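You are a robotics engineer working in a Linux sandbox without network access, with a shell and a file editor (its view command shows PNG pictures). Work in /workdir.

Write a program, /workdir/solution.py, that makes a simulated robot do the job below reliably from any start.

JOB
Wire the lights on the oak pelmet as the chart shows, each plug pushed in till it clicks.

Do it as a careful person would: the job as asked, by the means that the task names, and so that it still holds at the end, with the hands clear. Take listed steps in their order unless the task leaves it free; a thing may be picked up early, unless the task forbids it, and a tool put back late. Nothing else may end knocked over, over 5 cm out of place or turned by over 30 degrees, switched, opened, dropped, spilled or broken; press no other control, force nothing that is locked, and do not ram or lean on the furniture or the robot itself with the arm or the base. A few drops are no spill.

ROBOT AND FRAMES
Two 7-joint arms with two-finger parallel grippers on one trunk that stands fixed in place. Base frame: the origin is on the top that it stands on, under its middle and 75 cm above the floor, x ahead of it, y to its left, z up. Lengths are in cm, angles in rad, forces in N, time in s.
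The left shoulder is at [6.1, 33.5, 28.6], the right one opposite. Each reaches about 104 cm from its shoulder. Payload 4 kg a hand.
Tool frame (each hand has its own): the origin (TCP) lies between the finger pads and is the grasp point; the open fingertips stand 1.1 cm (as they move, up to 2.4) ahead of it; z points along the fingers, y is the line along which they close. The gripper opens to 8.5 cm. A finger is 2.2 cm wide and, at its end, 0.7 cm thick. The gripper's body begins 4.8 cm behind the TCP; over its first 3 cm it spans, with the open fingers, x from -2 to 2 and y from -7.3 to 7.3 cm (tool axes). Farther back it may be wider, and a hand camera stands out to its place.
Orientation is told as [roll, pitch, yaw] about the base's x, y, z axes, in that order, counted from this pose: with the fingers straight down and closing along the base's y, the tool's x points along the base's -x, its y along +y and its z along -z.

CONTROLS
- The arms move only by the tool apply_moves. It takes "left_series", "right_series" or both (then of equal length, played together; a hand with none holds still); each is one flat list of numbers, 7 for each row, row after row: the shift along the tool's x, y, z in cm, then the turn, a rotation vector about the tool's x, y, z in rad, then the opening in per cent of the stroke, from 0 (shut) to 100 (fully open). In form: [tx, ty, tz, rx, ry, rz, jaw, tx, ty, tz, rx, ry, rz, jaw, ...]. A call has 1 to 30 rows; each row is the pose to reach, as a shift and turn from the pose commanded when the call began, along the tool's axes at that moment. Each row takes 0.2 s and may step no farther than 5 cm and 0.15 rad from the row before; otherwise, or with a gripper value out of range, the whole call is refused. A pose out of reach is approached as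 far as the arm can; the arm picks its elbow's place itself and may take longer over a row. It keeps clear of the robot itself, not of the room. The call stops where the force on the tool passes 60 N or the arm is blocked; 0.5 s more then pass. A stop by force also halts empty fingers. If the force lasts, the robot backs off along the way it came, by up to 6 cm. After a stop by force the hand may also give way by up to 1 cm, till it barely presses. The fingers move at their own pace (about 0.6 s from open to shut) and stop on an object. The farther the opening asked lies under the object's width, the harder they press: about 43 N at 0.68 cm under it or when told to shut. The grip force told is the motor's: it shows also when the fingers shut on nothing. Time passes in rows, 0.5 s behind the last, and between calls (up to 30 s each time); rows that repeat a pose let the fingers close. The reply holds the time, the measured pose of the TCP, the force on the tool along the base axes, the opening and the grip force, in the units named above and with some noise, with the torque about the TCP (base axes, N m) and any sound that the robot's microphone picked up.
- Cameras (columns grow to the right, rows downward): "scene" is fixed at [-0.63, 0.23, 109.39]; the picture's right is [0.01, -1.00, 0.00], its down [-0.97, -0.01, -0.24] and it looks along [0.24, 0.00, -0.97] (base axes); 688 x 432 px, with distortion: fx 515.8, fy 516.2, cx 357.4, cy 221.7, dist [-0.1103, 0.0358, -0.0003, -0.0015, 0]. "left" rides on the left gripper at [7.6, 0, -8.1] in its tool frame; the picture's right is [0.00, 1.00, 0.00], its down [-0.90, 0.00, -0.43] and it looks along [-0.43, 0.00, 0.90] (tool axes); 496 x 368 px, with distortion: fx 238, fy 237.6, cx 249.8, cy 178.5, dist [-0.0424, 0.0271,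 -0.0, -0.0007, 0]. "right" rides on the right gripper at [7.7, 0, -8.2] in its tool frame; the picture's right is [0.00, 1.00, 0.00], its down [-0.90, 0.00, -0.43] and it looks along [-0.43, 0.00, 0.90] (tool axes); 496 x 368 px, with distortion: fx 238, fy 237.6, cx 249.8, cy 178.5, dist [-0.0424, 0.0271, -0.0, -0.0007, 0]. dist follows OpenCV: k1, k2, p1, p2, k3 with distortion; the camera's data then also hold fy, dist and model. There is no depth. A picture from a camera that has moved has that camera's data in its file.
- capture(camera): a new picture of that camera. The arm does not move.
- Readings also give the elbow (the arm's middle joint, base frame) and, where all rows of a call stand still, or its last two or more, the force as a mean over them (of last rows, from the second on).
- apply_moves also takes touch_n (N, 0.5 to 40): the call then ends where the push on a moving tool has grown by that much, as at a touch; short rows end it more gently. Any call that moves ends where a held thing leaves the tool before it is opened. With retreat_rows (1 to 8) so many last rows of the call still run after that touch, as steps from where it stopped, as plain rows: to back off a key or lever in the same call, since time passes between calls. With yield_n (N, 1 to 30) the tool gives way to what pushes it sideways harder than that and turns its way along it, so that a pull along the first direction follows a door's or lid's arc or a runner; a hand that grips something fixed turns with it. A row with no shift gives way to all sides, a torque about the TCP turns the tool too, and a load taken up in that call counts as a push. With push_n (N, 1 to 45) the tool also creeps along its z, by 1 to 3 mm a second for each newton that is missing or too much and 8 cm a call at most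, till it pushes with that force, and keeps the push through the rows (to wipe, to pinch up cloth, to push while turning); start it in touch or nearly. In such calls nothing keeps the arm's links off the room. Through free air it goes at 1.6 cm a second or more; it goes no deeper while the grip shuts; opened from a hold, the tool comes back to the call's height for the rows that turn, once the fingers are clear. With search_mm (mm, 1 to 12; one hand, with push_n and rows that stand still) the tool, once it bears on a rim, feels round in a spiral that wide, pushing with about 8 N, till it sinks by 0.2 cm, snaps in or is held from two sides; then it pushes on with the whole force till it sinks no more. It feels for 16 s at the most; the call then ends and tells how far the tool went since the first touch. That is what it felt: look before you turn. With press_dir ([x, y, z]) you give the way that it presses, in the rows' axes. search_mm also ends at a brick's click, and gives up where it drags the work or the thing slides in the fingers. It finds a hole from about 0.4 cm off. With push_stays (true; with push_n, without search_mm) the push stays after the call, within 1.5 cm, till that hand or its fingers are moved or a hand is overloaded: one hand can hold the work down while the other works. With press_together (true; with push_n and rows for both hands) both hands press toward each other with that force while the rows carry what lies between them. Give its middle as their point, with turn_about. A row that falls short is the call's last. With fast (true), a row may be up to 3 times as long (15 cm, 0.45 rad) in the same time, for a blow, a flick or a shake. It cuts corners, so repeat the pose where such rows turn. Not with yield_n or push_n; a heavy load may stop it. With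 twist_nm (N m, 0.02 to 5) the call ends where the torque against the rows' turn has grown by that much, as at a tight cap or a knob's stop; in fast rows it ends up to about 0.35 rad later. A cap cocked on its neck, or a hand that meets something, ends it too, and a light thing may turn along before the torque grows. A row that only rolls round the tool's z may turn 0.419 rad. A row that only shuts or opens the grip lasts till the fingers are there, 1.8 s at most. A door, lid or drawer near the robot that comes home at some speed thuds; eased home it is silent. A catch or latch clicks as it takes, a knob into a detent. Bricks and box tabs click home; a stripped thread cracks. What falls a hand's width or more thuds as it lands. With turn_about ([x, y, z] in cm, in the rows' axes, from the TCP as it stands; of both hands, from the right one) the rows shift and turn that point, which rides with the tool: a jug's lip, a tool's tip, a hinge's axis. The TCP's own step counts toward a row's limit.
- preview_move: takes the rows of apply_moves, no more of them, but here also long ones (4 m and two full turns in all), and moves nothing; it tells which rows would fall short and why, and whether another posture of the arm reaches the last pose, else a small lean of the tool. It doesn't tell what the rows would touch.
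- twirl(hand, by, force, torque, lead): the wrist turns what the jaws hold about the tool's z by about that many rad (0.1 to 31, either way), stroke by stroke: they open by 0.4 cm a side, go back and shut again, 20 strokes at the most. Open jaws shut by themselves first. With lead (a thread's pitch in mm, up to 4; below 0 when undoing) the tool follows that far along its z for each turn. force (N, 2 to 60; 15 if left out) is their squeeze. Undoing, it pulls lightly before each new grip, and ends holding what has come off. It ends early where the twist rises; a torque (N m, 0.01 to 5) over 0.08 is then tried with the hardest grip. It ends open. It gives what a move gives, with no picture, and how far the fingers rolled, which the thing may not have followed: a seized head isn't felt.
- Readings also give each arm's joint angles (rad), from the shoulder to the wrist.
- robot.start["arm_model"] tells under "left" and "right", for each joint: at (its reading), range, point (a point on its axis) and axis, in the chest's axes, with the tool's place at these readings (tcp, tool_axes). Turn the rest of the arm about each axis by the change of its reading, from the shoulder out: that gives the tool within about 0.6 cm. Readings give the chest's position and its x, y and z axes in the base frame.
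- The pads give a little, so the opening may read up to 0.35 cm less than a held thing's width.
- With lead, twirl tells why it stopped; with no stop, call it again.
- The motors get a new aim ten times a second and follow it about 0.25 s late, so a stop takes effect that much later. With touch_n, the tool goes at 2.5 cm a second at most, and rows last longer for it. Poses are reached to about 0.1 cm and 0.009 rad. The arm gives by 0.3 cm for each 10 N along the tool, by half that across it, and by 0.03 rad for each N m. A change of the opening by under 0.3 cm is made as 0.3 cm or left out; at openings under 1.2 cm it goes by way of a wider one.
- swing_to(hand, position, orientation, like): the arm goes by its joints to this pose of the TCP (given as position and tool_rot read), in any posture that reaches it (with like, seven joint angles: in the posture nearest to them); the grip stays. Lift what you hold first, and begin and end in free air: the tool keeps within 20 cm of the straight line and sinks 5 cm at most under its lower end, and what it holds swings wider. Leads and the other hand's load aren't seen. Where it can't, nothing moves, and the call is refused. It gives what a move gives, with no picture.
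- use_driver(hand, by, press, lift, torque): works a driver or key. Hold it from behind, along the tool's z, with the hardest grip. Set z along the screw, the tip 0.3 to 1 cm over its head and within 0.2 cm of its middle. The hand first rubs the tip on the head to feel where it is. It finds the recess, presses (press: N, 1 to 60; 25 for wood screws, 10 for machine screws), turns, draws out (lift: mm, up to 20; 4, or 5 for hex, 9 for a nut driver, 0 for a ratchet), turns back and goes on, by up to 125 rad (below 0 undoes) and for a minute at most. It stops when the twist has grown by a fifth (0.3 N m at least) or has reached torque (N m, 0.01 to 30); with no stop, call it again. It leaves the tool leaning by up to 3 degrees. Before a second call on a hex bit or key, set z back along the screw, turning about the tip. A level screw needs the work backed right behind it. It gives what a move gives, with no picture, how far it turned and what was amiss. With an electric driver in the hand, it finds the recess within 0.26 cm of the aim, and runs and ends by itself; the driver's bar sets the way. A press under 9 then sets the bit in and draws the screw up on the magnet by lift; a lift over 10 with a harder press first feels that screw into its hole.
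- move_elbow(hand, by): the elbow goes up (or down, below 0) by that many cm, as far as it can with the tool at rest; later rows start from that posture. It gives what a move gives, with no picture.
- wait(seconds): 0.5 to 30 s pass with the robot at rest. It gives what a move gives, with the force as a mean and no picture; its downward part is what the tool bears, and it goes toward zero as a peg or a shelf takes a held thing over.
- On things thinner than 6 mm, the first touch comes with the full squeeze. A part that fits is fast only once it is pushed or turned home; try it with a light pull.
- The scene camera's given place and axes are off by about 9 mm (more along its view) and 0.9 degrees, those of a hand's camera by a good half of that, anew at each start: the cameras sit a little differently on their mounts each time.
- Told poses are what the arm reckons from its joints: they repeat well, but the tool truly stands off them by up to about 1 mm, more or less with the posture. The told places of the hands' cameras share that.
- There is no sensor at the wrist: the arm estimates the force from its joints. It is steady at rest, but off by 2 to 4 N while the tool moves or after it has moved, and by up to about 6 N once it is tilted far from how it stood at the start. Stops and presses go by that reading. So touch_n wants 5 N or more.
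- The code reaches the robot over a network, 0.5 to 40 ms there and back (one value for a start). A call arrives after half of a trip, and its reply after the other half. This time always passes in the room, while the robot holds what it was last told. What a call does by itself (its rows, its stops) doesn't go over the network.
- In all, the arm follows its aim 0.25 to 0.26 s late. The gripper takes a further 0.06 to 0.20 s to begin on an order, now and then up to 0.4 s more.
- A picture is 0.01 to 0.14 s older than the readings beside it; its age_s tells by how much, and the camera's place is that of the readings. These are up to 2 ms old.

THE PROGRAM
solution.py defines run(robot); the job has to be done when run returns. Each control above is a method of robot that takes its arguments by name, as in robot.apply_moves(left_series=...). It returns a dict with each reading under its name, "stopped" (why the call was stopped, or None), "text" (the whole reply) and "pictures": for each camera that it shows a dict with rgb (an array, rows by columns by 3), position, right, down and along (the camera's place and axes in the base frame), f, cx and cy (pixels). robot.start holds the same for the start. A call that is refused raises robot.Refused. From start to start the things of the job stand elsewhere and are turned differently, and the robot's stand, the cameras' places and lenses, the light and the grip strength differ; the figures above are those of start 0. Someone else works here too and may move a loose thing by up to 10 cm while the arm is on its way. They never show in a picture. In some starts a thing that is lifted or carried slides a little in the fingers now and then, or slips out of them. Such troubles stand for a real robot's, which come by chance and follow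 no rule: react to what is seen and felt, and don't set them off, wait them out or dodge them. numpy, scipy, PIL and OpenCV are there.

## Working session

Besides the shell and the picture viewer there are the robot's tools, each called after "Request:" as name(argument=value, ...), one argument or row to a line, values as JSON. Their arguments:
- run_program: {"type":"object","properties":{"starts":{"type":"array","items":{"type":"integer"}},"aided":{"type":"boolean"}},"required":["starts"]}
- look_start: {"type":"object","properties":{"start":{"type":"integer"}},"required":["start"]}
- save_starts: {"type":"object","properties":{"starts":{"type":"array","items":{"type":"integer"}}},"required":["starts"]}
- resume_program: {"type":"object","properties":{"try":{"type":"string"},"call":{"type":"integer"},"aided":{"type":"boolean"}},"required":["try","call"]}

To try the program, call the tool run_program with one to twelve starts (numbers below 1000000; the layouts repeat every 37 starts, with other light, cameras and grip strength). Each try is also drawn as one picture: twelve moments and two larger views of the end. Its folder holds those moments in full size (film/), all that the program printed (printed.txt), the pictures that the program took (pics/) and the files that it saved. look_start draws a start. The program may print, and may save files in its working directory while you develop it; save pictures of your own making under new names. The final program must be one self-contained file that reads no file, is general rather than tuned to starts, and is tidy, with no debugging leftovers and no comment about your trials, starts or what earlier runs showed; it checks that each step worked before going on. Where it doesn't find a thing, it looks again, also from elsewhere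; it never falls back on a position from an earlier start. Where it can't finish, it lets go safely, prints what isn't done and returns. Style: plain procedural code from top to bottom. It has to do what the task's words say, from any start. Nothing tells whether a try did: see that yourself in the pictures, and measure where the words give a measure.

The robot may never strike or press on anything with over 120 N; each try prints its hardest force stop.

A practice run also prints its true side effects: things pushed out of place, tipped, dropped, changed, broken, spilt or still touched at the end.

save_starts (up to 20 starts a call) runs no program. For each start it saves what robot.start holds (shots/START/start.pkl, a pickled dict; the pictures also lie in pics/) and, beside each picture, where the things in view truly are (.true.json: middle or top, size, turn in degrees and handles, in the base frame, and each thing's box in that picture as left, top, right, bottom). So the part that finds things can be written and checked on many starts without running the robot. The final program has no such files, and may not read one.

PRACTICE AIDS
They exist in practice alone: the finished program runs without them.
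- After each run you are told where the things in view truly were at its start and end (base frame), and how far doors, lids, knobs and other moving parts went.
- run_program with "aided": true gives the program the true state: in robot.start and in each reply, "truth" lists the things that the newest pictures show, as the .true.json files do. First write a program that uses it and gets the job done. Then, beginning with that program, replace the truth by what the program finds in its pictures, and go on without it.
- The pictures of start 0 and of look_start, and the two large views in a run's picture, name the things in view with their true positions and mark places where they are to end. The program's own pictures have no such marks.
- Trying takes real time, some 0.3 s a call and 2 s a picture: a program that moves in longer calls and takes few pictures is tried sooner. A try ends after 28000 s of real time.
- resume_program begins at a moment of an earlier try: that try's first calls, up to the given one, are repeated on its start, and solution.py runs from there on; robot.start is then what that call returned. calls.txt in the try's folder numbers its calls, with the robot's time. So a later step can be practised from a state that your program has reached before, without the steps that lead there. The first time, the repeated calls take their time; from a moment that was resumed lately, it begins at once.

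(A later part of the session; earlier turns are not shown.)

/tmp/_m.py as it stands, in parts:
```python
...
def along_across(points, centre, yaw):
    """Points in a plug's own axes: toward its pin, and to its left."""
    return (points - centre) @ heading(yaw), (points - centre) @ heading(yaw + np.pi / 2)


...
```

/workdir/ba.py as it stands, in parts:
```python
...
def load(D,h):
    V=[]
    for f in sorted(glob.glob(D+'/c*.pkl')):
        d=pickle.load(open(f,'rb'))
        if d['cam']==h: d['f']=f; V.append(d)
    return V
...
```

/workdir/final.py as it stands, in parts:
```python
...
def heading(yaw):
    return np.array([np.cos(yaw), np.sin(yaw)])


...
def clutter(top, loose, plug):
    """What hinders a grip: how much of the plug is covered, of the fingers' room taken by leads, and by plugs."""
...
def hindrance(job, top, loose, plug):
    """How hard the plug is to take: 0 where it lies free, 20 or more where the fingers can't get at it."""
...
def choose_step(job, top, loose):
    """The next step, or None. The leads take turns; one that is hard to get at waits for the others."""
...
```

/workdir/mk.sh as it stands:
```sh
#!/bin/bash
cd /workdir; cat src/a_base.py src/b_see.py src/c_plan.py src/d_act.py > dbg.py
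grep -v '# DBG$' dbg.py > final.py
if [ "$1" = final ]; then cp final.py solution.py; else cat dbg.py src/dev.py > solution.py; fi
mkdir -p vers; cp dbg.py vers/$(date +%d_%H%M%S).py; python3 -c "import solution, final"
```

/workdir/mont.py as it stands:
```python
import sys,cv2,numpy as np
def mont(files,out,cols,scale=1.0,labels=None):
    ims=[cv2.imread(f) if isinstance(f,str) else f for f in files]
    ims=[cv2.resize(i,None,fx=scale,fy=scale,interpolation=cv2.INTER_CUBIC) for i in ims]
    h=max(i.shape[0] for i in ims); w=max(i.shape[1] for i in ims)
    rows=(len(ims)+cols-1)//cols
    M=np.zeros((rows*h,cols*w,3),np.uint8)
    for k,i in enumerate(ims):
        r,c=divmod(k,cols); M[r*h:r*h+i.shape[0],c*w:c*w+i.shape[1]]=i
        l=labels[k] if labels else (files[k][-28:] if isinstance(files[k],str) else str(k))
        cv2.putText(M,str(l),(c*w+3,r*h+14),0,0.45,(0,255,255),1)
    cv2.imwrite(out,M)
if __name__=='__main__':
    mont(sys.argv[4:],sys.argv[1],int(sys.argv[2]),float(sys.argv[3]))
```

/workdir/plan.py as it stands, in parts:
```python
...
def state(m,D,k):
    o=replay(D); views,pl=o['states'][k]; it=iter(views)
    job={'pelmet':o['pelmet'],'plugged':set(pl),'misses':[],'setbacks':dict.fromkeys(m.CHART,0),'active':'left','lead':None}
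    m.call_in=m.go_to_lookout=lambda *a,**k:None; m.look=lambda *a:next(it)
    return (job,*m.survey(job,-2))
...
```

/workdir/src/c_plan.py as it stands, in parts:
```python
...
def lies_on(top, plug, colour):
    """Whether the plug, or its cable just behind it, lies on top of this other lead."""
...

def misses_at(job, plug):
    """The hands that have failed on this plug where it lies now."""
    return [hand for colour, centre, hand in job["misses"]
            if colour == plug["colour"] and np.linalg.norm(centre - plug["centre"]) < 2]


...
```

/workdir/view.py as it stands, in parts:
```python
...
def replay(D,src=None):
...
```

```bash
cd /workdir && cat src/d_act.py; ls vers runs
```

```text
# ---------------------------------------------------------------- handling a plug

def carry(job, grip, centre, yaw, lift, tilt=0.0, **options):
    """Move the hand so that the plug in it, or to be in it, comes to this pose."""
    position = tcp_for(grip, centre, yaw, lift, tilt)
    return move(job, grip["hand"], position, grip["pitch"] + tilt * np.cos(grip["flip"]), yaw + grip["flip"], **options)


def holding(job, grip):
    return abs(reading(job, grip["hand"], "finger_gap") - grip["width"]) < 0.23


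def let_go(job, hand):
    move(job, hand, gap=2.3)
    shift(job, hand, [0, 0, 5], step=2.5)


def look_closely(job, plug, grip):
    """Find the plug again from above its left and its right, which also shows its height and tilt.

    Gives a top view of it, or None where it isn't there any more.
    """
    hand, yaw = grip["hand"], plug["yaw"] + grip["skew"]
    left = heading(yaw + np.pi / 2)
    over = plug["centre"] + (7.6 * np.cos(grip["pitch"]) - 10.4 * np.sin(grip["pitch"])) * heading(yaw + grip["flip"])
    if job[hand]["pose"][2] > 14:
        carry(job, grip, over, yaw, 11.0, gap=STROKE)
    centres, turns, slants = [], [], []
    for aside in (4.5, -4.5):
        carry(job, grip, over + aside * left, yaw, 6.5, gap=STROKE, hold=2)
        view = look(job, hand)
        top = top_view(job, [view], plug["centre"] - 8, (16, 16), 14)
        near = top["seen"] & (np.linalg.norm(top["points"] - plug["centre"], axis=-1) < 3.0)
        for found in find_plugs(top, plug["colour"], 1, near, 180):
            eye = camera_pose(view)[0]
            if abs(wrap(found["yaw"] - plug["yaw"])) < 0.8:
                centres.append(found["centre"])
                turns.append(wrap(found["yaw"] - plug["yaw"]))
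                slants.append((eye[:2] - found["centre"]) @ left / (eye[2] - PLUG_Z))
    if len(centres) < 2:
        return None
    spread = max(slants[0] - slants[1], 0.3)
    seeming_height = (centres[1] - centres[0]) @ left / spread
    raised = seeming_height - (0.5 if plug["colour"] == "white" else 0.2)   # the lit top shows best
    tilt = np.arctan((turns[0] - turns[1]) / spread) + 0.07
    plug["centre"] = np.mean(centres, axis=0) + seeming_height * np.mean(slants) * left
    plug["yaw"] += np.mean(turns)
    plug["tilt"] = np.clip(tilt, -0.55, 0.6) if abs(tilt) > 0.15 else 0.0
    plug["raised"] = raised if raised > (0.22 if plug["tilt"] else 0.35) else 0.0
    return top


def pick(job, loose, plug, grip):
    """Grip a plug after a close look, or its cable if it has an overhang. Tells whether the hand holds it."""
    hand, raised, tilt = grip["hand"], 0.0, 0.0
    call_in(job, hand)
    if "overhang" in plug:
        grip["clearance"], grip["width"] = 0.05, 0.35
        carry(job, grip, plug["centre"], plug["yaw"] + grip["skew"], 11.0)
    else:
        top = look_closely(job, plug, grip)
        if top is None:
            print("unseen")  # DBG
            return False
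        raised, tilt = plug["raised"], plug["tilt"]
        if raised or tilt: print(f"(r{raised:.1f} t{tilt:.1f})")  # DBG
        grip["clearance"] = max(0.52 - raised, 0.2) if clutter(top, loose, plug)[1] > 0.03 else 0.2
        grip["pitch"] = np.clip(grip["pitch"], -tilt * np.cos(grip["flip"]), 0.75 - tilt * np.cos(grip["flip"]))
    yaw = plug["yaw"] + grip["skew"]
    if not carry(job, grip, plug["centre"], yaw, 7.0, tilt, gap=2.4 + 3 * abs(grip["skew"]), hold=3):
        print("unreached")  # DBG
        return False
    adopt_measured_pose(job, hand)
    carry(job, grip, plug["centre"], yaw, raised, tilt, step=0.5, touch_n=7)
    if reading(job, hand, "position")[2] > tcp_for(grip, plug["centre"], yaw, raised + 0.35, tilt)[2]:
        shift(job, hand, [0, 0, 4])
        print("high")  # DBG
        return False
    move(job, hand, gap=0.0)
    if not holding(job, grip):
        print("gap", reading(job, hand, "finger_gap"))  # DBG
        let_go(job, hand)
        return False
    return True


def follow(job, plug, grip, route):
    """Lift the plug and carry it along a route. Stops where its lead catches or it leaves the fingers."""
    for pose in [(plug["centre"], plug["yaw"] + grip["skew"], min(route[0][2], 5.5))] + route:
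        carry(job, grip, *pose, touch_n=9)
        if job["reply"]["stopped"] or not holding(job, grip):
            return False
    return True


def lay_down(job, grip):
    """Lower what the hand holds onto the bench, clear of the pelmet and its plugs, and let go. Gives the place."""
    hand = grip["hand"]
    x, y, z, _, yaw, _ = job[hand]["pose"]
    offset = tcp_for(grip, np.zeros(2), yaw - grip["flip"], 0.05)
    place = np.array([min(x - offset[0], job["pelmet"][0] - 7.5), y - offset[1]])
    for aside in (0.0, 1.2, -1.2):
        if not beside_sockets(job, job["plugged"], place + [0, aside], 4.0):
            place[1] += aside
            break
    if holding(job, grip):
        move(job, hand, [*(place + offset[:2]), z], touch_n=9)
        move(job, hand, [*job[hand]["pose"][:2], offset[2]], step=0.5, touch_n=6)
    let_go(job, hand)
    return place


def push_in(job, grip, socket):
    """Push the plug in by short steps. Tells "home" at the click, "off" if the pin is on the face, else "stuck"."""
    hand = grip["hand"]
    x, y, z = job[hand]["pose"][:3]
    seated = tcp_for(grip, socket_place(job, socket)[:2] + [SEATED_X, 0.0], 0.0, 0.0)[0]
    rest = reading(job, hand, "contact_force")[0]
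    for depth in np.arange(-0.9, 3.2, 0.4):
        heard, before = len(job["heard"]), x
        moved = move(job, hand, [seated + depth, y, z], step=0.4)
        x, push = reading(job, hand, "position")[0], rest - reading(job, hand, "contact_force")[0]
        if "snap" in job["heard"][heard:] or "click" in job["heard"][heard:]:
            move(job, hand, [x + 0.1, y, z])
            return "home"
        if push > 11 and x < seated - (0.6 if x - before < 0.06 else 0.9):
            return "off"
        if not moved or push > 42 or x > seated + 0.7:
            break
    return "stuck"


def insert(job, grip, socket):
    """Put the held plug into a socket, trying a little to each side if the pin misses the hole."""
    hand, place = grip["hand"], socket_place(job, socket)[:2]
    if not carry(job, grip, place - [3.4, 0], 0.0, SOCKET_Z - PLUG_Z, step=0.5, touch_n=8):
        return False
    adopt_measured_pose(job, hand)
    if abs(reading(job, hand, "finger_gap") - 1.4) > 0.05: print("rolled")  # DBG
    for aside, up in ((0, 0), (0, -0.4), (0, 0.4), (0.35, 0), (-0.35, 0)):
        carry(job, grip, place + [-3.1, aside], 0.0, SOCKET_Z - PLUG_Z + up)
        start = job[hand]["pose"][:3].copy()
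        result = push_in(job, grip, socket)
        if result == "home":
            return True
        print(result)  # DBG
        move(job, hand, start, step=0.6)
        if result == "stuck" or not holding(job, grip):
            return False
    return False


def sticking_out(job, hand, socket):
    """How far a close picture shows the socket's plug to be short of home; None if it shows no plug."""
    colour = next(colour for colour, sockets in CHART.items() if socket in sockets)
    place = socket_place(job, socket)[:2]
    for z in (12.0, 15.0):
        go_to_lookout(job, hand, SOCKET_Y[socket], z=z)
        top = top_view(job, [look(job, hand)], place - [12, 7], (12, 14), 14, SOCKET_Z + PLUG_Z)
        near = np.all(abs(top["points"] - place + [1.9, 0]) < [1.2, 0.5], axis=-1)
        for found in find_plugs(top, colour, 1, near):
            if abs(found["yaw"]) < 0.3:
                return place[0] + SEATED_X - found["centre"][0]
    return None


def check_socket(job, hand, socket):
    """Look whether the socket's plug is home, press it home if it sticks out, and keep the tally."""
    call_in(job, hand)
    short = sticking_out(job, hand, socket)
    if short is not None and short > 0.48:
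        print(f"short{short:.1f}")  # DBG
        plug = {"colour": None, "centre": socket_place(job, socket)[:2] + [SEATED_X - short, 0], "yaw": 0.0}
        grip = choose_grip(job, plug, [(plug["centre"], 0.0, SOCKET_Z - PLUG_Z, 0.0)], hands=(hand,))
        if grip and carry(job, grip, plug["centre"], 0.0, 7.0, gap=2.3, hold=3):
            if carry(job, grip, plug["centre"], 0.0, SOCKET_Z - PLUG_Z, step=0.5, touch_n=7):
                move(job, hand, gap=0.0)
                if holding(job, grip) and push_in(job, grip, socket) != "home":
                    carry(job, grip, plug["centre"] - [2.5, 0], 0.0, SOCKET_Z - PLUG_Z, step=0.5)
                    lay_down(job, grip)
            let_go(job, hand)
        short = sticking_out(job, hand, socket)
    job["plugged"].discard(socket)
    if short is not None and short <= 0.48:
        job["plugged"].add(socket)
    if socket not in job["plugged"]: print("empty", socket)  # DBG


def take_step(job, loose, step):
    """Carry out a step; tells whether the plug was taken. One that won't go in is laid down and gripped anew."""
    plug, grip, route, socket = (step[key] for key in ("plug", "grip", "route", "socket"))
    hand = grip["hand"]
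    for attempt in range(3):
        if not pick(job, loose, plug, grip):
            return attempt > 0
        arrived = follow(job, plug, grip, route)
        if not arrived: print("caught")  # DBG
        if not (arrived and socket):
            lay_down(job, grip)
            return arrived
        if insert(job, grip, socket):
            let_go(job, hand)
            break
        plug["centre"], plug["yaw"], route = lay_down(job, grip), 0.0, route_to(job, socket)
        grip = choose_grip(job, plug, route, hands=(hand,)) or grip
    check_socket(job, hand, socket)
    return True


# ---------------------------------------------------------------- the job

def check_all(job):
    """Look again at every socket that has had its plug."""
    job["heard"] = ""
    for socket in sorted(job["plugged"], key=SOCKET_Y.get):
        check_socket(job, "left" if socket_place(job, socket)[1] > 0 else "right", socket)


def wire_all(job):
    lookouts = [-2.0, -7.0, 2.0]
    for _ in range(MAX_STEPS):
        if "pop" in job["heard"] or len(job["plugged"]) == len(SOCKET_Y):
            if "pop" in job["heard"]: print("POP")  # DBG
            check_all(job)
        if len(job["plugged"]) == len(SOCKET_Y):
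            return
        for x in lookouts:
            top, loose = survey(job, x)
            if all(any(plug["colour"] == colour for plug in loose) for colour in CHART if empty_sockets(job, colour)):
                break
            print("again")  # DBG
        step = choose_step(job, top, loose)
        if step is None:
            return
        plug, hand = step["plug"], step["grip"]["hand"]
        taken = take_step(job, loose, step)
        if not taken:
            job["misses"].append((plug["colour"], plug["centre"], hand))
        if step["socket"] not in job["plugged"]:
            job["setbacks"][plug["colour"]] += 1
        s = step["socket"]; print(s[0] + s.split()[1] if s else plug["colour"] + (" cable" if "overhang" in plug else " aside"), hand[0] + "^" * (len(step["route"]) > 1) + "!" * (not taken))  # DBG


def get_ready(job):
    """Bring both arms into their posture, find the pelmet and learn how the hands' cameras sit."""
    for hand in SIDE:
        job[hand] = {"pose": np.zeros(6), "gap": STROKE, "parked": False, "mount": np.zeros(6)}
        adopt_measured_pose(job, hand)
    refused = [hand for hand in SIDE if not set_posture(job, hand)]
    for hand in refused:   # the other arm is out of the way by now
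        set_posture(job, hand)
        print("swing", hand)  # DBG
    return find_pelmet(job) and calibrate(job, "right") and calibrate(job, "left")


def run(robot):
    job = {"robot": robot, "reply": robot.start, "heard": "", "plugged": set(), "misses": [], "lead": None,
           "setbacks": dict.fromkeys(CHART, 0)}
    if not get_ready(job):
        print("Not done: the pelmet's sockets were not found, so nothing is wired.")
        return
    wire_all(job)
    for hand in SIDE:
        park(job, hand)
    missing = [f"the {colour} plug is not in {socket}" for colour in CHART for socket in empty_sockets(job, colour)]
    print(f"Not done: {'; '.join(missing)}." if missing else "Done: all nine plugs are seen to be home.")
runs:
003_start0
004_start0
005_start0
006_start0
007_start0
007_start1
007_start2
008_start10
008_start11
008_start12
008_start3
008_start6
008_start9
009_start0
009_start11
009_start2
010_start0
010_start10
010_start19
010_start2
010_start5
010_start7
011_start10
011_start19
011_start21
011_start23
011_start3
011_start30
012_start11
012_start19
012_start22
012_start23
012_start35
012_start6
013_start11
013_start13
013_start14
013_start19
013_start4
013_start5
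013_start7
013_start9
014_start11
014_start16
014_start17
014_start18
014_start22
014_start23
014_start24
014_start27
014_start28
014_start4
015_start74
015_start75
015_start76
015_start77
015_start79
015_start80
015_start81
015_start82
015_start83
015_start84
015_start86
015_start87
019_start100
019_start103
019_start104
019_start105
019_start106
019_start76
019_start83
019_start89
019_start93
019_start94
019_start95
019_start99
020_start106

vers:
29_183458.py
29_185259.py
29_192622.py
29_194924.py
29_202304.py
29_204731.py
29_205102.py
29_210957.py
29_211030.py
29_214548.py
29_221319.py
29_222751.py
```

```bash
cd /workdir && ls runs/020_start106; cat runs/020_start106/printed.txt | head -50; cat lieson3.py; cat plan.py; diff vers/29_214548.py dbg.py; diff <(cat src/a_base.py src/b_see.py src/c_plan.py src/d_act.py) dbg.py
```

```text
calls.txt
film
film.png
pics
printed.txt
solution.py
from plan import *
m=mod('final.py'); o=[]
for D,k,job,top,loose in pickle.load(open('/tmp/tops.pkl','rb')):
    for p in loose:
        for c in m.CHART:
            if c==p['colour']: continue
            u,v=m.along_across(top['points'],p['centre'],p['yaw']); d=np.hypot(u,v)
            cr=min(top['shares'][c][(abs(u+1.2)<3.4)&(abs(v-s)<0.4)].sum()/64 for s in (1.2,-1.2))
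            if cr<0.06: continue
            def neck(f):
                for t in np.arange(0.9,-1,-0.05):
                    l=cv2.connectedComponents(((f>t)&(top['shares'][c]+top['shares'][p['colour']]>0.05)).astype(np.uint8))[1]; q=l.flat[d.argmin()]
                    if q>0 and d[l==q].max()>6: return t
                return -1
            own=top['shares'][p['colour']]
            g=m.level_grid(p['centre']-[6,4],(10,8),0.7,14); vw=min(replay(D)['states'][k][0],key=lambda w:np.linalg.norm(w['position'][:2]-p['centre']))
            o.append((f"{cr:.2f} {neck(own):.2f} {neck(own-top['shares'][c]):.2f}"+' ON'*bool(m.lies_on(top,p,c)),m.sample(vw,g)[0].astype(np.uint8)[::-1,::-1,::-1].copy()))
mont([x[1] for x in o],'v/b.png',10,1.55,[x[0] for x in o])
# run the present planner on logged survey pictures
from view import *
def state(m,D,k):
    o=replay(D); views,pl=o['states'][k]; it=iter(views)
    job={'pelmet':o['pelmet'],'plugged':set(pl),'misses':[],'setbacks':dict.fromkeys(m.CHART,0),'active':'left','lead':None}
    m.call_in=m.go_to_lookout=lambda *a,**k:None; m.look=lambda *a:next(it)
    return (job,*m.survey(job,-2))
if __name__=='__main__':
    m=mod('final.py')
    for D in sys.argv[1:]:
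        D,_,ks=D.partition(':')
        for k in ([int(x) for x in ks.split(',')] if ks else range(len(replay(D)['states']))):
            job,top,loose=state(m,D,k); t=time.time(); s=m.choose_step(job,top,loose); P=job['pelmet']
            print(D[9:],k,' '.join(f"{p['colour'][:3]}{p['hindrance']:.0f}" for p in loose if p['hindrance']>3),'=>',s and (s['plug']['colour'],np.round(s['plug']['centre']-P).tolist(),s['plug'].get('overhang'),s['socket'],s['grip']['hand'][0],round(s['grip']['pitch'],2),len(s['route']),float(s['route'][0][3]),round(s.get('cost',0),1),np.round(s['route'][min(1,len(s['route'])-1)][0]-P).tolist()),f'{time.time()-t:.1f}s')
587a588,598
> def lies_on(top, plug, colour):
>     """Whether the plug, or its cable just behind it, lies on top of this other lead."""
>     u, v = along_across(top["points"], plug["centre"], plug["yaw"])
>     crossing = all(top["shares"][colour][(abs(u + 1.2) < 3.4) & (abs(v - side) < 0.4)].sum() > 0.15 * top["scale"] ** 2
>                    for side in (1.2, -1.2))
>     pieces = cv2.connectedComponents((top["shares"][plug["colour"]] > 0.5).astype(np.uint8))[1]
>     distance = np.hypot(u, v)
>     piece = pieces.flat[np.argmin(distance)]
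>     return crossing and piece > 0 and distance[pieces == piece].max() > 6
> 
> 
770c781
<     """The next step toward wiring this lead, or None. No other plug is to be shut in by it."""
---
>     """The next step toward wiring this lead, or None. No other plug is to be shut in by it or carried off on it."""
773c784,785
<         step = movable and within_loop(job, colour, plug["centre"]) and plan_making_way(job, top, loose, plug, colour)
---
>         in_the_way = movable and (within_loop(job, colour, plug["centre"]) or lies_on(top, plug, colour))
>         step = in_the_way and plan_making_way(job, top, loose, plug, colour)
```

```bash
cd /workdir && cat view.py; cat src/dev.py; ls -la *.py | tail -60; ls runs/019_start106; cat runs/019_start106/printed.txt
```

```text
# replay a logged run with the program version that made it; save surveys, steps, and the call each began at
import sys,time,io,contextlib
from rp import *
from mont import mont
class Done(Exception): pass
def replay(D,src=None):
    f=f'/tmp/rep_{D}.pkl'
    if os.path.exists(f) and not src: return pickle.load(open(f,'rb'))
    R=records(D); DD=glob.glob(f'runs/{D}')[0]
    if not src:
        t=os.path.getmtime(DD+'/log.pkl'); src=max([v for v in glob.glob('vers/*.py') if os.path.getmtime(v)<t],key=os.path.getmtime)
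    m=mod(src)
    class Rb:
        start=R[0][2]; i=0; Refused=KeyError
        def __getattr__(s,name):
            def g(**kw):
                s.i+=1
                if s.i>=len(R) or R[s.i][0]!=name: raise Done(f'diverged at {s.i}')
                return R[s.i][2]
            return g
    rb=Rb(); EV=[]; tv=m.top_view; out={'surveys':[],'ev':EV,'views':{}}
    def top_view(job,views,*a,**k):
        top=tv(job,views,*a,**k); top['views']=views; out['pelmet']=job['pelmet'].copy(); return top
    m.top_view=top_view
    lk=m.look
    def look(job,hand):
        v=lk(job,hand); v['call']=rb.i; v['truth']=things(R[rb.i][2]); out['views'][rb.i]=v; return v
    m.look=look
    sv=m.survey
    def survey(job,*a,**k):
        r=sv(job,*a,**k); top,loose=r[:2]
        g=m.level_grid(job['pelmet']+[-28,-41],(30,84),0.7,8); acc=np.zeros(g.shape,np.float32); best=np.full(g.shape[:2],1e9)
        for v in top['views']:
            c,seen=m.sample(v,g); seen&=~m.behind_gripper(v,g); d=np.linalg.norm(g-m.camera_pose(v)[0],axis=2); u=seen&(d<best); acc[u]=c[u]; best[u]=d[u]
        im=acc.astype(np.uint8)[...,::-1].copy(); px=lambda p:tuple(int(t) for t in ((p-g[0,0,:2])*8)[::-1])
        for p in (loose.values() if isinstance(loose,dict) else loose): cv2.line(im,px(p['centre']),px(p['centre']+3*m.heading(p['yaw'])),(0,255,0),1)
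        out['surveys'].append([rb.i,im[::-1,::-1].copy(),'']); out.setdefault('states',[]).append((top['views'],set(job['plugged']))); return r
    m.survey=survey
    def pr(*a):
        s=' '.join(str(x) for x in a); EV.append((rb.i,s))
        if out['surveys']: out['surveys'][-1][2]+=s+' '
    m.print=pr
    try: m.run(rb)
    except Done as e: pr(e)
    pickle.dump(out,open(f,'wb')); return out
def calls(D,a,b):
    R=records(D)
    for i in range(a,min(b,len(R))):
        n,kw,o=R[i]
        if n=='capture': print(i,'cap',kw['camera'],[(t['name'][:3],t['centre'],t['yaw']+90,t['tilt']) for t in things(o) if t['name'].endswith('plug') and len(sys.argv)>5 and t['name'].startswith(sys.argv[5])]); continue
        h='left' if 'left_series' in kw or kw.get('hand')=='left' else 'right'
        x=[l[:110] for l in o['text'].split('\n') if l.startswith(('heard','stopped in')) or 'out of reach' in l]
        print(i,h[0],o[h+'_position'],np.round(o[h+'_tool_rot'],2).tolist(),'F',np.round(o[h+'_contact_force']).astype(int).tolist(),o[h+'_finger_gap'],*x)
if __name__=='__main__':
    D=sys.argv[2]
    if sys.argv[1]=='s':
        o=replay(D); S=o['surveys']; a,b=(int(x) for x in sys.argv[3:5]) if len(sys.argv)>3 else (0,12)
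        mont([s[1] for s in S[a:b]],'v/a.png',3,0.8,[f'{s[0]} {s[2][:56]}' for s in S[a:b]])
    if sys.argv[1]=='c': calls(D,int(sys.argv[3]),int(sys.argv[4]))
    if sys.argv[1]=='p':
        R=records(D); I=[i for i in range(int(sys.argv[3]),int(sys.argv[4])) if R[i][0]=='capture']
        crop=[int(a) for a in sys.argv[5].split(',')] if len(sys.argv)>5 else [0,0,700,500]
        ims=[R[i][2]['pictures'][R[i][1]['camera']]['rgb'] for i in I]
        ims=[(im if im.shape[1]>500 else im[::-1,::-1])[crop[1]:crop[1]+crop[3],crop[0]:crop[0]+crop[2],::-1].copy() for im in ims]
        mont(ims,'v/b.png',int(sys.argv[7]) if len(sys.argv)>7 else 4,float(sys.argv[6]) if len(sys.argv)>6 else 0.7,I)

import pickle as _pk
class _Proxy:
    def __init__(s,r):
        s.r=r; s.start=r.start; s.Refused=r.Refused; s.f=open('log.pkl','wb'); _pk.dump(('start',{},r.start),s.f)
    def __getattr__(s,name):
        def f(**kw):
            out=getattr(s.r,name)(**kw); _pk.dump((name,kw,out),s.f); s.f.flush(); return out
        return f
_run=run
def run(robot):
    import builtins
    L=[]
    globals()['print']=lambda *a: L.append(' '.join(str(x) for x in a).strip())
    try: _run(_Proxy(robot))
    finally: builtins.print('; '.join(L))
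-rw-r--r-- 1 agent agent   530 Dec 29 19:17 ana.py
-rw-r--r-- 1 agent agent  3128 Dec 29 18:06 ba.py
-rw-r--r-- 1 agent agent  1833 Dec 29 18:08 ba2.py
-rw-r--r-- 1 agent agent   790 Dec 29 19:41 cal.py
-rw-r--r-- 1 agent agent 53090 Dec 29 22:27 dbg.py
-rw-r--r-- 1 agent agent  1529 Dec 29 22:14 dist.py
-rw-r--r-- 1 agent agent   453 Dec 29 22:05 endv.py
-rw-r--r-- 1 agent agent   828 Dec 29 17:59 ex1.py
-rw-r--r-- 1 agent agent   579 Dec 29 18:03 ex2.py
-rw-r--r-- 1 agent agent   697 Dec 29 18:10 ex3.py
-rw-r--r-- 1 agent agent  4148 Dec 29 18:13 ex4.py
-rw-r--r-- 1 agent agent   934 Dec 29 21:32 expo.py
-rw-r--r-- 1 agent agent   431 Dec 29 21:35 expo2.py
-rw-r--r-- 1 agent agent  4218 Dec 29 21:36 expo3.py
-rw-r--r-- 1 agent agent 52199 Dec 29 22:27 final.py
-rw-r--r-- 1 agent agent  1893 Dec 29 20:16 hops.py
-rw-r--r-- 1 agent agent  1328 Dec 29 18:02 kin.py
-rw-r--r-- 1 agent agent  1614 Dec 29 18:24 lay.py
-rw-r--r-- 1 agent agent  2299 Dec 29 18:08 lib0.py
-rw-r--r-- 1 agent agent  1072 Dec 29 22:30 lieson.py
-rw-r--r-- 1 agent agent   530 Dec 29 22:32 lieson2.py
-rw-r--r-- 1 agent agent  1148 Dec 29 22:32 lieson3.py
-rw-r--r-- 1 agent agent   754 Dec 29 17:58 mont.py
-rw-r--r-- 1 agent agent   616 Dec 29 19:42 oor.py
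-rw-r--r-- 1 agent agent  1110 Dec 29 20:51 plan.py
-rw-r--r-- 1 agent agent  1648 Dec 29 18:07 rect.py
-rw-r--r-- 1 agent agent  1691 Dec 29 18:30 rp.py
-rw-r--r-- 1 agent agent   497 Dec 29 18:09 sh.py
-rw-r--r-- 1 agent agent   571 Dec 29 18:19 sh2.py
-rw-r--r-- 1 agent agent 53629 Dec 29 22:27 solution.py
-rw-r--r-- 1 agent agent   972 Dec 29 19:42 st.py
-rw-r--r-- 1 agent agent  1148 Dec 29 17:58 t1.py
-rw-r--r-- 1 agent agent   766 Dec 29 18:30 t2.py
-rw-r--r-- 1 agent agent  1436 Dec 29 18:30 t3.py
-rw-r--r-- 1 agent agent  1131 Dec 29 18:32 t4.py
-rw-r--r-- 1 agent agent   778 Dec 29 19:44 t5.py
-rw-r--r-- 1 agent agent   868 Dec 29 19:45 t6.py
-rw-r--r-- 1 agent agent   976 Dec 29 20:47 t7.py
-rw-r--r-- 1 agent agent  1082 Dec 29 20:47 t8.py
-rw-r--r-- 1 agent agent  1727 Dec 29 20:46 tone.py
-rw-r--r-- 1 agent agent  3805 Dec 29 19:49 view.py
calls.txt
film
film.png
log.pkl
pics
printed.txt
solution.py
red aside l; DIN l; white aside l; S1 l; L1 l; DOUT l; SIN r; L2 r^; blue aside l; swing; S3 r; S2 r; L3 r; Done: all nine plugs are seen to be home.
```

```bash
cd /workdir && ls -la runs/020_start106 runs/020_start106/pics | head -30; wc -l runs/020_start106/calls.txt runs/020_start106/solution.py; tail -5 runs/020_start106/calls.txt; tail -30 runs/020_start106/solution.py; cat dist.py
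```

```text
runs/020_start106:
total 1668
drwxr-xr-x  4 agent agent    4096 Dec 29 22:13 .
drwxr-xr-x 79 agent agent    4096 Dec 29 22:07 ..
-rw-r--r--  1 agent agent    6245 Jan  1  1970 calls.txt
drwxr-xr-x  2 agent agent    4096 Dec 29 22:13 film
-rw-r--r--  1 agent agent 1629941 Jan  1  1970 film.png
drwxr-xr-x  2 agent agent    4096 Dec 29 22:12 pics
-rw-r--r--  1 agent agent       0 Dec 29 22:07 printed.txt
-rw-r--r--  1 agent agent   52171 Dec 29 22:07 solution.py

runs/020_start106/pics:
total 5524
drwxr-xr-x 2 agent agent   4096 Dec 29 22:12 .
drwxr-xr-x 4 agent agent   4096 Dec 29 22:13 ..
-rw-r--r-- 1 agent agent    274 Jan  1  1970 298_scene.json
-rw-r--r-- 1 agent agent 463959 Jan  1  1970 298_scene.png
-rw-r--r-- 1 agent agent    274 Jan  1  1970 300_scene.json
-rw-r--r-- 1 agent agent 464336 Jan  1  1970 300_scene.png
-rw-r--r-- 1 agent agent    274 Jan  1  1970 302_scene.json
-rw-r--r-- 1 agent agent 464426 Jan  1  1970 302_scene.png
-rw-r--r-- 1 agent agent    274 Jan  1  1970 304_scene.json
-rw-r--r-- 1 agent agent 464256 Jan  1  1970 304_scene.png
-rw-r--r-- 1 agent agent    274 Jan  1  1970 306_scene.json
-rw-r--r-- 1 agent agent 463792 Jan  1  1970 306_scene.png
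-rw-r--r-- 1 agent agent    274 Jan  1  1970 308_scene.json
-rw-r--r-- 1 agent agent 463580 Jan  1  1970 308_scene.png
-rw-r--r-- 1 agent agent    274 Jan  1  1970 310_scene.json
-rw-r--r-- 1 agent agent 464365 Jan  1  1970 310_scene.png
-rw-r--r-- 1 agent agent    274 Jan  1  1970 312_scene.json
  281 runs/020_start106/calls.txt
 1073 runs/020_start106/solution.py
 1354 total
277 387.6 s capture
278 391.8 s apply_moves
279 391.8 s capture
280 396.0 s apply_moves
281 396.0 s capture
    for hand in refused:   # the other arm is out of the way by now
        set_posture(job, hand)
    return find_pelmet(job) and calibrate(job, "right") and calibrate(job, "left")


def run(robot):
    job = {"robot": robot, "reply": robot.start, "heard": "", "plugged": set(), "misses": [], "lead": None,
           "setbacks": dict.fromkeys(CHART, 0)}
    if not get_ready(job):
        print("Not done: the pelmet's sockets were not found, so nothing is wired.")
        return
    wire_all(job)
    for hand in SIDE:
        park(job, hand)
    missing = [f"the {colour} plug is not in {socket}" for colour in CHART for socket in empty_sockets(job, colour)]
    print(f"Not done: {'; '.join(missing)}." if missing else "Done: all nine plugs are seen to be home.")

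def run(robot):
    job={"robot":robot,"reply":robot.start,"heard":""}
    for hand in SIDE:
        job[hand]={"pose":np.zeros(6),"gap":STROKE,"parked":False,"mount":np.zeros(6)}
        adopt_measured_pose(job,hand)
    job['right']['gap']=0.0
    move(job,'left',[30,10,16],0.0,-1.57+3.14) if False else None
    W=[([29.26,-30.27,31.6],0.57,0.0,5),([25.65,-2.91,31.63],0.58,-0.8,5),([31.58,-11.99,16.71],0.32,-0.8,2)]
    for p,pt,yw,n in W:
        a=job['right']['pose'][:5].copy(); b=np.array([*p,pt,yw])
        for k in range(1,n+1):
            q=a+(b-a)*k/n
            move(job,'right',q[:3],q[3],q[4],touch_n=9); robot.capture(camera='scene')
from plan import *
m=mod('final.py'); rows=[]
def gaps(top,upper,lower):
    s=top['scale']; n,labels,st,_=cv2.connectedComponentsWithStats((top['shares'][lower]>0.4).astype(np.uint8))
    near=sum(cv2.dilate((labels==k).astype(np.uint8),np.ones((2*s-1,2*s-1))) for k in range(1,n) if st[k,4]>0.5*s*s)
    return top['points'][(np.asarray(near)>1)&(top['shares'][upper]>0.5)]
for D in sys.argv[1:]:
    o=replay(D); S=o['surveys']; prev=None; out=[]
    for k in range(len(S)):
        job,top,loose=state(m,D,k)
        if prev:
            t0,l0,txt=prev; w=[x for x in txt.replace('!','').split() if x in ('DIN','DOUT','SIN','S1','S2','S3','L1','L2','L3','red','white','blue','yellow','black')]
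            if w:
                c={'DIN':'black','DOUT':'white','SIN':'white','S1':'red','L1':'red','S2':'yellow','L2':'yellow','S3':'blue','L3':'blue'}.get(w[0],w[0])
                for c2 in m.CHART:
                    A=[p for p in l0 if p['colour']==c2]; B=[p for p in loose if p['colour']==c2]
                    if c2==c or not A or not B: continue
                    d=max(min(np.linalg.norm(a['centre']-b['centre']) for b in B) for a in A)
                    g=gaps(t0,c2,c); h=gaps(t0,c,c2)
                    f=lambda g:round(min(np.linalg.norm(g-a['centre'],axis=1).min() for a in A)) if len(g)>3 else '-'
                    if d>2 or len(g)>3 or len(h)>3: out.append(f"{w[0]}{'^'*('^' in txt)}:{c2[:3]} d{d:.0f} over {f(g)} under {f(h)}")
        prev=top,loose,S[k][2]
    print(D[1:3],D[9:],' | '.join(out))
```

```bash
cd /workdir && python3 - <<'E'
s=open('src/c_plan.py').read()
a=s.index('def lies_on'); b=s.index('def misses_at')
s=s[:a]+'''def lies_on(top, plug, colour):
    """Whether the plug, or its cable just behind it, lies across this other lead and on top of it."""
    u, v = along_across(top["points"], plug["centre"], plug["yaw"])
    lower, distance = top["shares"][colour], np.hypot(u, v)
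    beside = min(lower[(abs(u + 1.2) < 3.4) & (abs(v - side) < 0.4)].sum() for side in (1.2, -1.2))
    upon = lower[(abs(u - 0.3) < 1.7) & (abs(v) < 0.3)].sum()
    pieces = cv2.connectedComponents((top["shares"][plug["colour"]] > 0.25).astype(np.uint8))[1]
    piece = pieces.flat[np.argmin(distance)]
    unbroken = piece > 0 and distance[pieces == piece].max() > 6
    return unbroken and beside > 0.1 * top["scale"] ** 2 and upon < 0.06 * top["scale"] ** 2


'''+s[b:]
open('src/c_plan.py','w').write(s)
E
./mk.sh; sed -i 's|f"{cr:.2f} {neck(own):.2f} {neck(own-top\[.shares.\]\[c\]):.2f}"|f"{cr:.2f} {neck(own):.2f} {top[chr(115)+chr(104)+chr(97)+chr(114)+chr(101)+chr(115)][c][(abs(u-0.3)<1.7)\&(abs(v)<0.3)].sum()/64:.2f}"|' lieson3.py; grep -n "o.append" lieson3.py; python3 lieson3.py
```

```text
17:            o.append((f"{cr:.2f} {neck(own):.2f} {top[chr(115)+chr(104)+chr(97)+chr(114)+chr(101)+chr(115)][c][(abs(u-0.3)<1.7)&(abs(v)<0.3)].sum()/64:.2f}"+' ON'*bool(m.lies_on(top,p,c)),m.sample(vw,g)[0].astype(np.uint8)[::-1,::-1,::-1].copy()))
```

View /workdir/v/b.png

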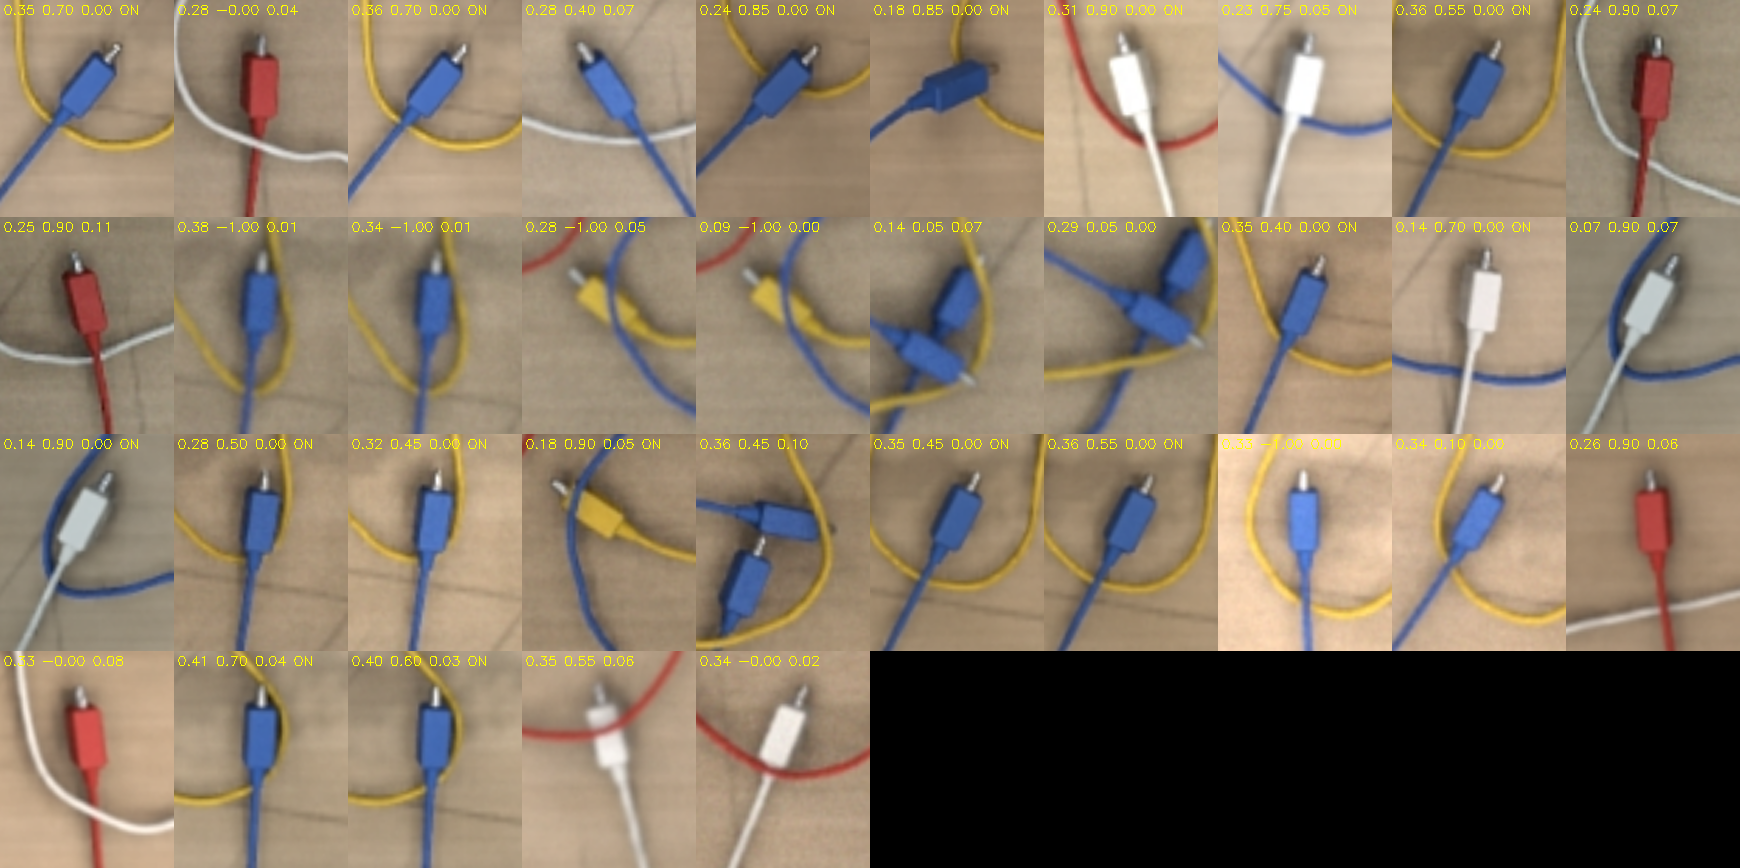

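```bash
cd /workdir && cat > lo4.py <<'E'
from plan import *
m=mod('final.py'); i=0
for D,k,job,top,loose in pickle.load(open('/tmp/tops.pkl','rb')):
    for p in loose:
        for c in m.CHART:
            if c==p['colour']: continue
            u,v=m.along_across(top['points'],p['centre'],p['yaw']); d=np.hypot(u,v)
            cr=min(top['shares'][c][(abs(u+1.2)<3.4)&(abs(v-s)<0.4)].sum()/64 for s in (1.2,-1.2))
            if cr<0.06: continue
            print(i,D[:3]+D[9:],k,p['colour'][:3],c[:3],f"{top['shares'][c][(abs(u)<1.3)&(abs(v)<0.4)].mean():.3f} cov {m.clutter(top,loose,p)[0]:.3f} h {m.hindrance(job,top,loose,p):.0f}",m.lies_on(top,p,c),end=' | ' if i%2==0 else '\n'); i+=1
E
python3 lo4.py
```

```text
0 01411 0 blu yel 0.000 cov 0.000 h 1 True | 1 01411 2 red whi 0.000 cov 0.000 h 0 False
2 01411 2 blu yel 0.000 cov 0.000 h 1 True | 3 01416 0 blu whi 0.000 cov 0.000 h 0 False
4 01423 0 blu yel 0.000 cov 0.000 h 2 True | 5 01423 7 blu yel 0.000 cov 0.000 h 1 True
6 01428 0 whi red 0.000 cov 0.003 h 2 True | 7 01574 0 whi bla 0.014 cov 0.015 h 3 True
8 01576 0 blu yel 0.000 cov 0.000 h 0 True | 9 01579 0 red whi 0.000 cov 0.000 h 0 False
10 01579 3 red whi 0.000 cov 0.000 h 0 False | 11 01580 0 blu yel 0.000 cov 0.000 h 1 False
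12 01580 5 blu yel 0.000 cov 0.000 h 2 False | 13 01580 6 yel bla 0.035 cov 0.038 h 1 False
14 01580 6 yel blu 0.000 cov 0.038 h 1 False | 15 01580 6 blu yel 0.016 cov 0.016 h 3 False
16 01580 6 blu yel 0.000 cov 0.000 h 60 False | 17 01581 0 blu yel 0.000 cov 0.000 h 2 True
18 019100 0 whi blu 0.000 cov 0.000 h 0 True | 19 019104 0 whi bla 0.000 cov 0.001 h 3 False
20 019104 0 whi blu 0.000 cov 0.001 h 3 True | 21 019106 0 blu yel 0.000 cov 0.000 h 2 True
22 019106 7 blu yel 0.000 cov 0.000 h 2 True | 23 019106 8 yel blu 0.000 cov 0.000 h 0 True
24 019106 8 blu yel 0.049 cov 0.022 h 47 False | 25 01976 0 blu yel 0.000 cov 0.000 h 0 True
26 01976 7 blu yel 0.000 cov 0.000 h 0 True | 27 01989 0 blu yel 0.000 cov 0.000 h 1 False
28 01989 6 blu yel 0.000 cov 0.000 h 3 False | 29 01993 2 red whi 0.000 cov 0.000 h 0 False
30 01993 2 red whi 0.000 cov 0.000 h 1 False | 31 01995 0 blu yel 0.000 cov 0.000 h 1 True
32 01995 6 blu yel 0.000 cov 0.000 h 1 True | 33 019105 2 whi red 0.043 cov 0.045 h 4 False
34 01994 3 whi red 0.004 cov 0.008 h 3 False | 
```

```bash
cd /workdir && python3 - <<'E'
s=open('src/c_plan.py').read()
s=s.replace("    upon = lower[(abs(u - 0.3) < 1.7) & (abs(v) < 0.3)].sum()\n","    covered = lower[(abs(u) < 1.3) & (abs(v) < 0.4)].mean()\n")
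s=s.replace("and upon < 0.06 * top[\"scale\"] ** 2","and covered < 0.03")
open('src/c_plan.py','w').write(s)
E
./mk.sh; python3 plan.py 019_start106:0,7,8 019_start95:0,6 019_start76:0,7 014_start11:0,2 014_start16:0 014_start23:0,7 014_start28:0 015_start74:0 015_start79:0,3 019_start100:0 019_start104:0 019_start93:2; for d in 019_start106 019_start95 019_start76 014_start11 014_start16 014_start23 014_start28 015_start74 015_start79 019_start100 019_start104 019_start93; do echo $d $(tail -c 300 runs/$d/printed.txt); done
```

```text
106 0  => ('red', [-9.0, 24.0], None, None, 'l', np.float64(0.0), 1, 0.0, 0, [-11.0, 22.0]) 0.6s
106 7  => ('blue', [-15.0, -33.0], None, None, 'r', np.float64(0.38), 1, 0.0, 0, [-18.0, -35.0]) 0.6s
106 8 blu47 => ('blue', [-14.0, -11.0], None, None, 'l', np.float64(0.0), 1, 0.0, 0, [-19.0, -14.0]) 0.6s
95 0  => ('red', [-14.0, 26.0], None, None, 'l', np.float64(0.45), 1, 0.0, 0, [-11.0, 24.0]) 0.7s
95 6  => ('blue', [-14.0, -32.0], None, None, 'l', np.float64(0.08), 1, 0.0, 0, [-13.0, -28.0]) 0.6s
76 0 yel18 => ('red', [-6.0, 25.0], None, None, 'l', np.float64(0.0), 1, 0.0, 0, [-8.0, 23.0]) 0.7s
76 7 yel18 => ('blue', [-13.0, -32.0], None, None, 'r', np.float64(0.22), 1, 0.0, 0, [-10.0, -32.0]) 0.6s
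11 0  => ('black', [-9.0, 29.0], None, 'DIMMER IN', 'l', np.float64(0.22), 1, 0.0, 0, [-6.0, 28.0]) 0.3s
11 2  => ('red', [-14.0, 7.0], None, 'SPLITTER 1', 'r', np.float64(0.0), 5, 0.0, np.float64(7.9), [-14.0, 15.0]) 1.1s
16 0 yel7 => ('black', [-10.0, 31.0], None, 'DIMMER IN', 'l', np.float64(0.08), 1, 0.0, 0, [-6.0, 28.0]) 0.3s
23 0  => ('red', [-14.0, 26.0], None, None, 'r', np.float64(0.0), 1, 0.0, 0, [-17.0, 25.0]) 0.6s
23 7  => ('blue', [-16.0, -19.0], None, None, 'l', np.float64(0.0), 1, 0.0, 0, [-16.0, -16.0]) 0.0s
28 0  => ('black', [-5.0, 32.0], None, 'DIMMER IN', 'l', np.float64(0.0), 1, 0.0, 0, [-6.0, 28.0]) 0.3s
74 0 yel13 => ('white', [-16.0, -13.0], None, None, 'l', np.float64(0.0), 1, 0.0, 0, [-14.0, -16.0]) 0.8s
79 0 yel23 => ('black', [-7.0, 27.0], None, 'DIMMER IN', 'l', np.float64(0.15), 1, 0.0, 0, [-6.0, 28.0]) 0.3s
79 3 red5 yel25 => ('red', [-13.0, 17.0], None, 'SPLITTER 1', 'l', np.float64(0.22), 5, 0.5, np.float64(6.2), [-10.0, 15.0]) 1.1s
100 0 yel16 => ('black', [-7.0, 27.0], None, 'DIMMER IN', 'l', np.float64(0.15), 1, 0.0, 0, [-6.0, 28.0]) 0.3s
104 0  => ('black', [-7.0, 29.0], None, 'DIMMER IN', 'l', np.float64(0.15), 1, 0.0, 0, [-6.0, 28.0]) 0.3s
93 2  => ('red', [-13.0, 8.0], None, 'SPLITTER 1', 'r', np.float64(0.0), 5, 0.0, np.float64(6.3), [-14.0, 15.0]) 1.1s
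019_start106 red aside l; DIN l; white aside l; S1 l; L1 l; DOUT l; SIN r; L2 r^; blue aside l; swing; S3 r; S2 r; L3 r; Done: all nine plugs are seen to be home.
019_start95 red aside l; DIN l; SIN l; S1 r; L1 r; DOUT l; L2 r^; S2 l; S3 r^; L3 l; Done: all nine plugs are seen to be home.
019_start76 red aside l; DIN l; white aside r; S1 l; L1 l; SIN l; DOUT l; S2 r^; L2 r; S3 r^; L3 l; Done: all nine plugs are seen to be home.
014_start11 DIN l; white aside l; S1 r^; rolled; L1 r; DOUT l; SIN r; S3 l; S2 r^; L2 l; L3 r; left: set()
014_start16 DIN l; white aside l; S1 l; L1 l; DOUT r^; SIN r; S3 l; L2 r^; S2 l; L3 r; left: set()
014_start23 red aside r; DIN l; S1 l; L1 l; DOUT l^; SIN r; S3 r; L2 r^; S2 l; L3 r; left: set()
014_start28 DIN l; S1 r^; (r0.2 t0.2); L1 l; DOUT l; (r0.3 t0.0); off; off; SIN r; L2 r^; S2 l; (r0.3 t0.0); off; off; S3 r; (r0.3 t0.0); L3 r; left: set()
015_start74 DIN l; blue aside l; white aside l; S1 r; L1 r; DOUT r^; SIN r; S3 l; S2 l; L2 l; L3 r; Done: all nine plugs are seen to be home.
015_start79 DIN l; SIN l; white aside r; S1 l^; L1 r; DOUT l; S3 l; S2 r^; L2 l; L3 r; Done: all nine plugs are seen to be home.
019_start100 DIN l; white aside l; S1 r; L1 r; DOUT r^; SIN r; S3 l; S2 r^; L2 r; L3 r; Done: all nine plugs are seen to be home.
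019_start104 DIN l; white aside l; S1 l; L1 l; DOUT l^; SIN l; S3 r; S2 r^; L2 l; L3 r; Done: all nine plugs are seen to be home.
019_start93 DIN l; white aside l; S1 r^; L1 l; SIN l; DOUT l; S3 r; S2 r^; L2 l; L3 r; Done: all nine plugs are seen to be home.
```

```bash
cd /workdir && cat > pv.py <<'E'
from plan import *
m=mod('final.py'); ims=[]; L=[]
for D in sys.argv[1:]:
    D,_,k=D.partition(':'); k=int(k)
    job,top,loose=state(m,D,k); s=m.choose_step(job,top,loose); P=job['pelmet']
    im=replay(D)['surveys'][k][1][::-1,::-1].copy(); o=P+[-28,-41]; px=lambda p:tuple(int(t) for t in ((p-o)*8)[::-1])
    if s:
        c,yaw=s['route'][-1][:2]
        cv2.line(im,px(s['plug']['centre']),px(c),(255,0,255),1); cv2.line(im,px(c+2*m.heading(yaw)),px(c-10*m.heading(yaw)),(255,255,0),2)
    ims.append(im[::-1,::-1].copy()); L.append(D+f':{k}')
mont(ims,'v/a.png',2,1.0,L)
E
python3 pv.py 019_start106:7 019_start95:6 019_start76:7 014_start23:7 015_start74:0 014_start11:2
```

```text
(no output)
```

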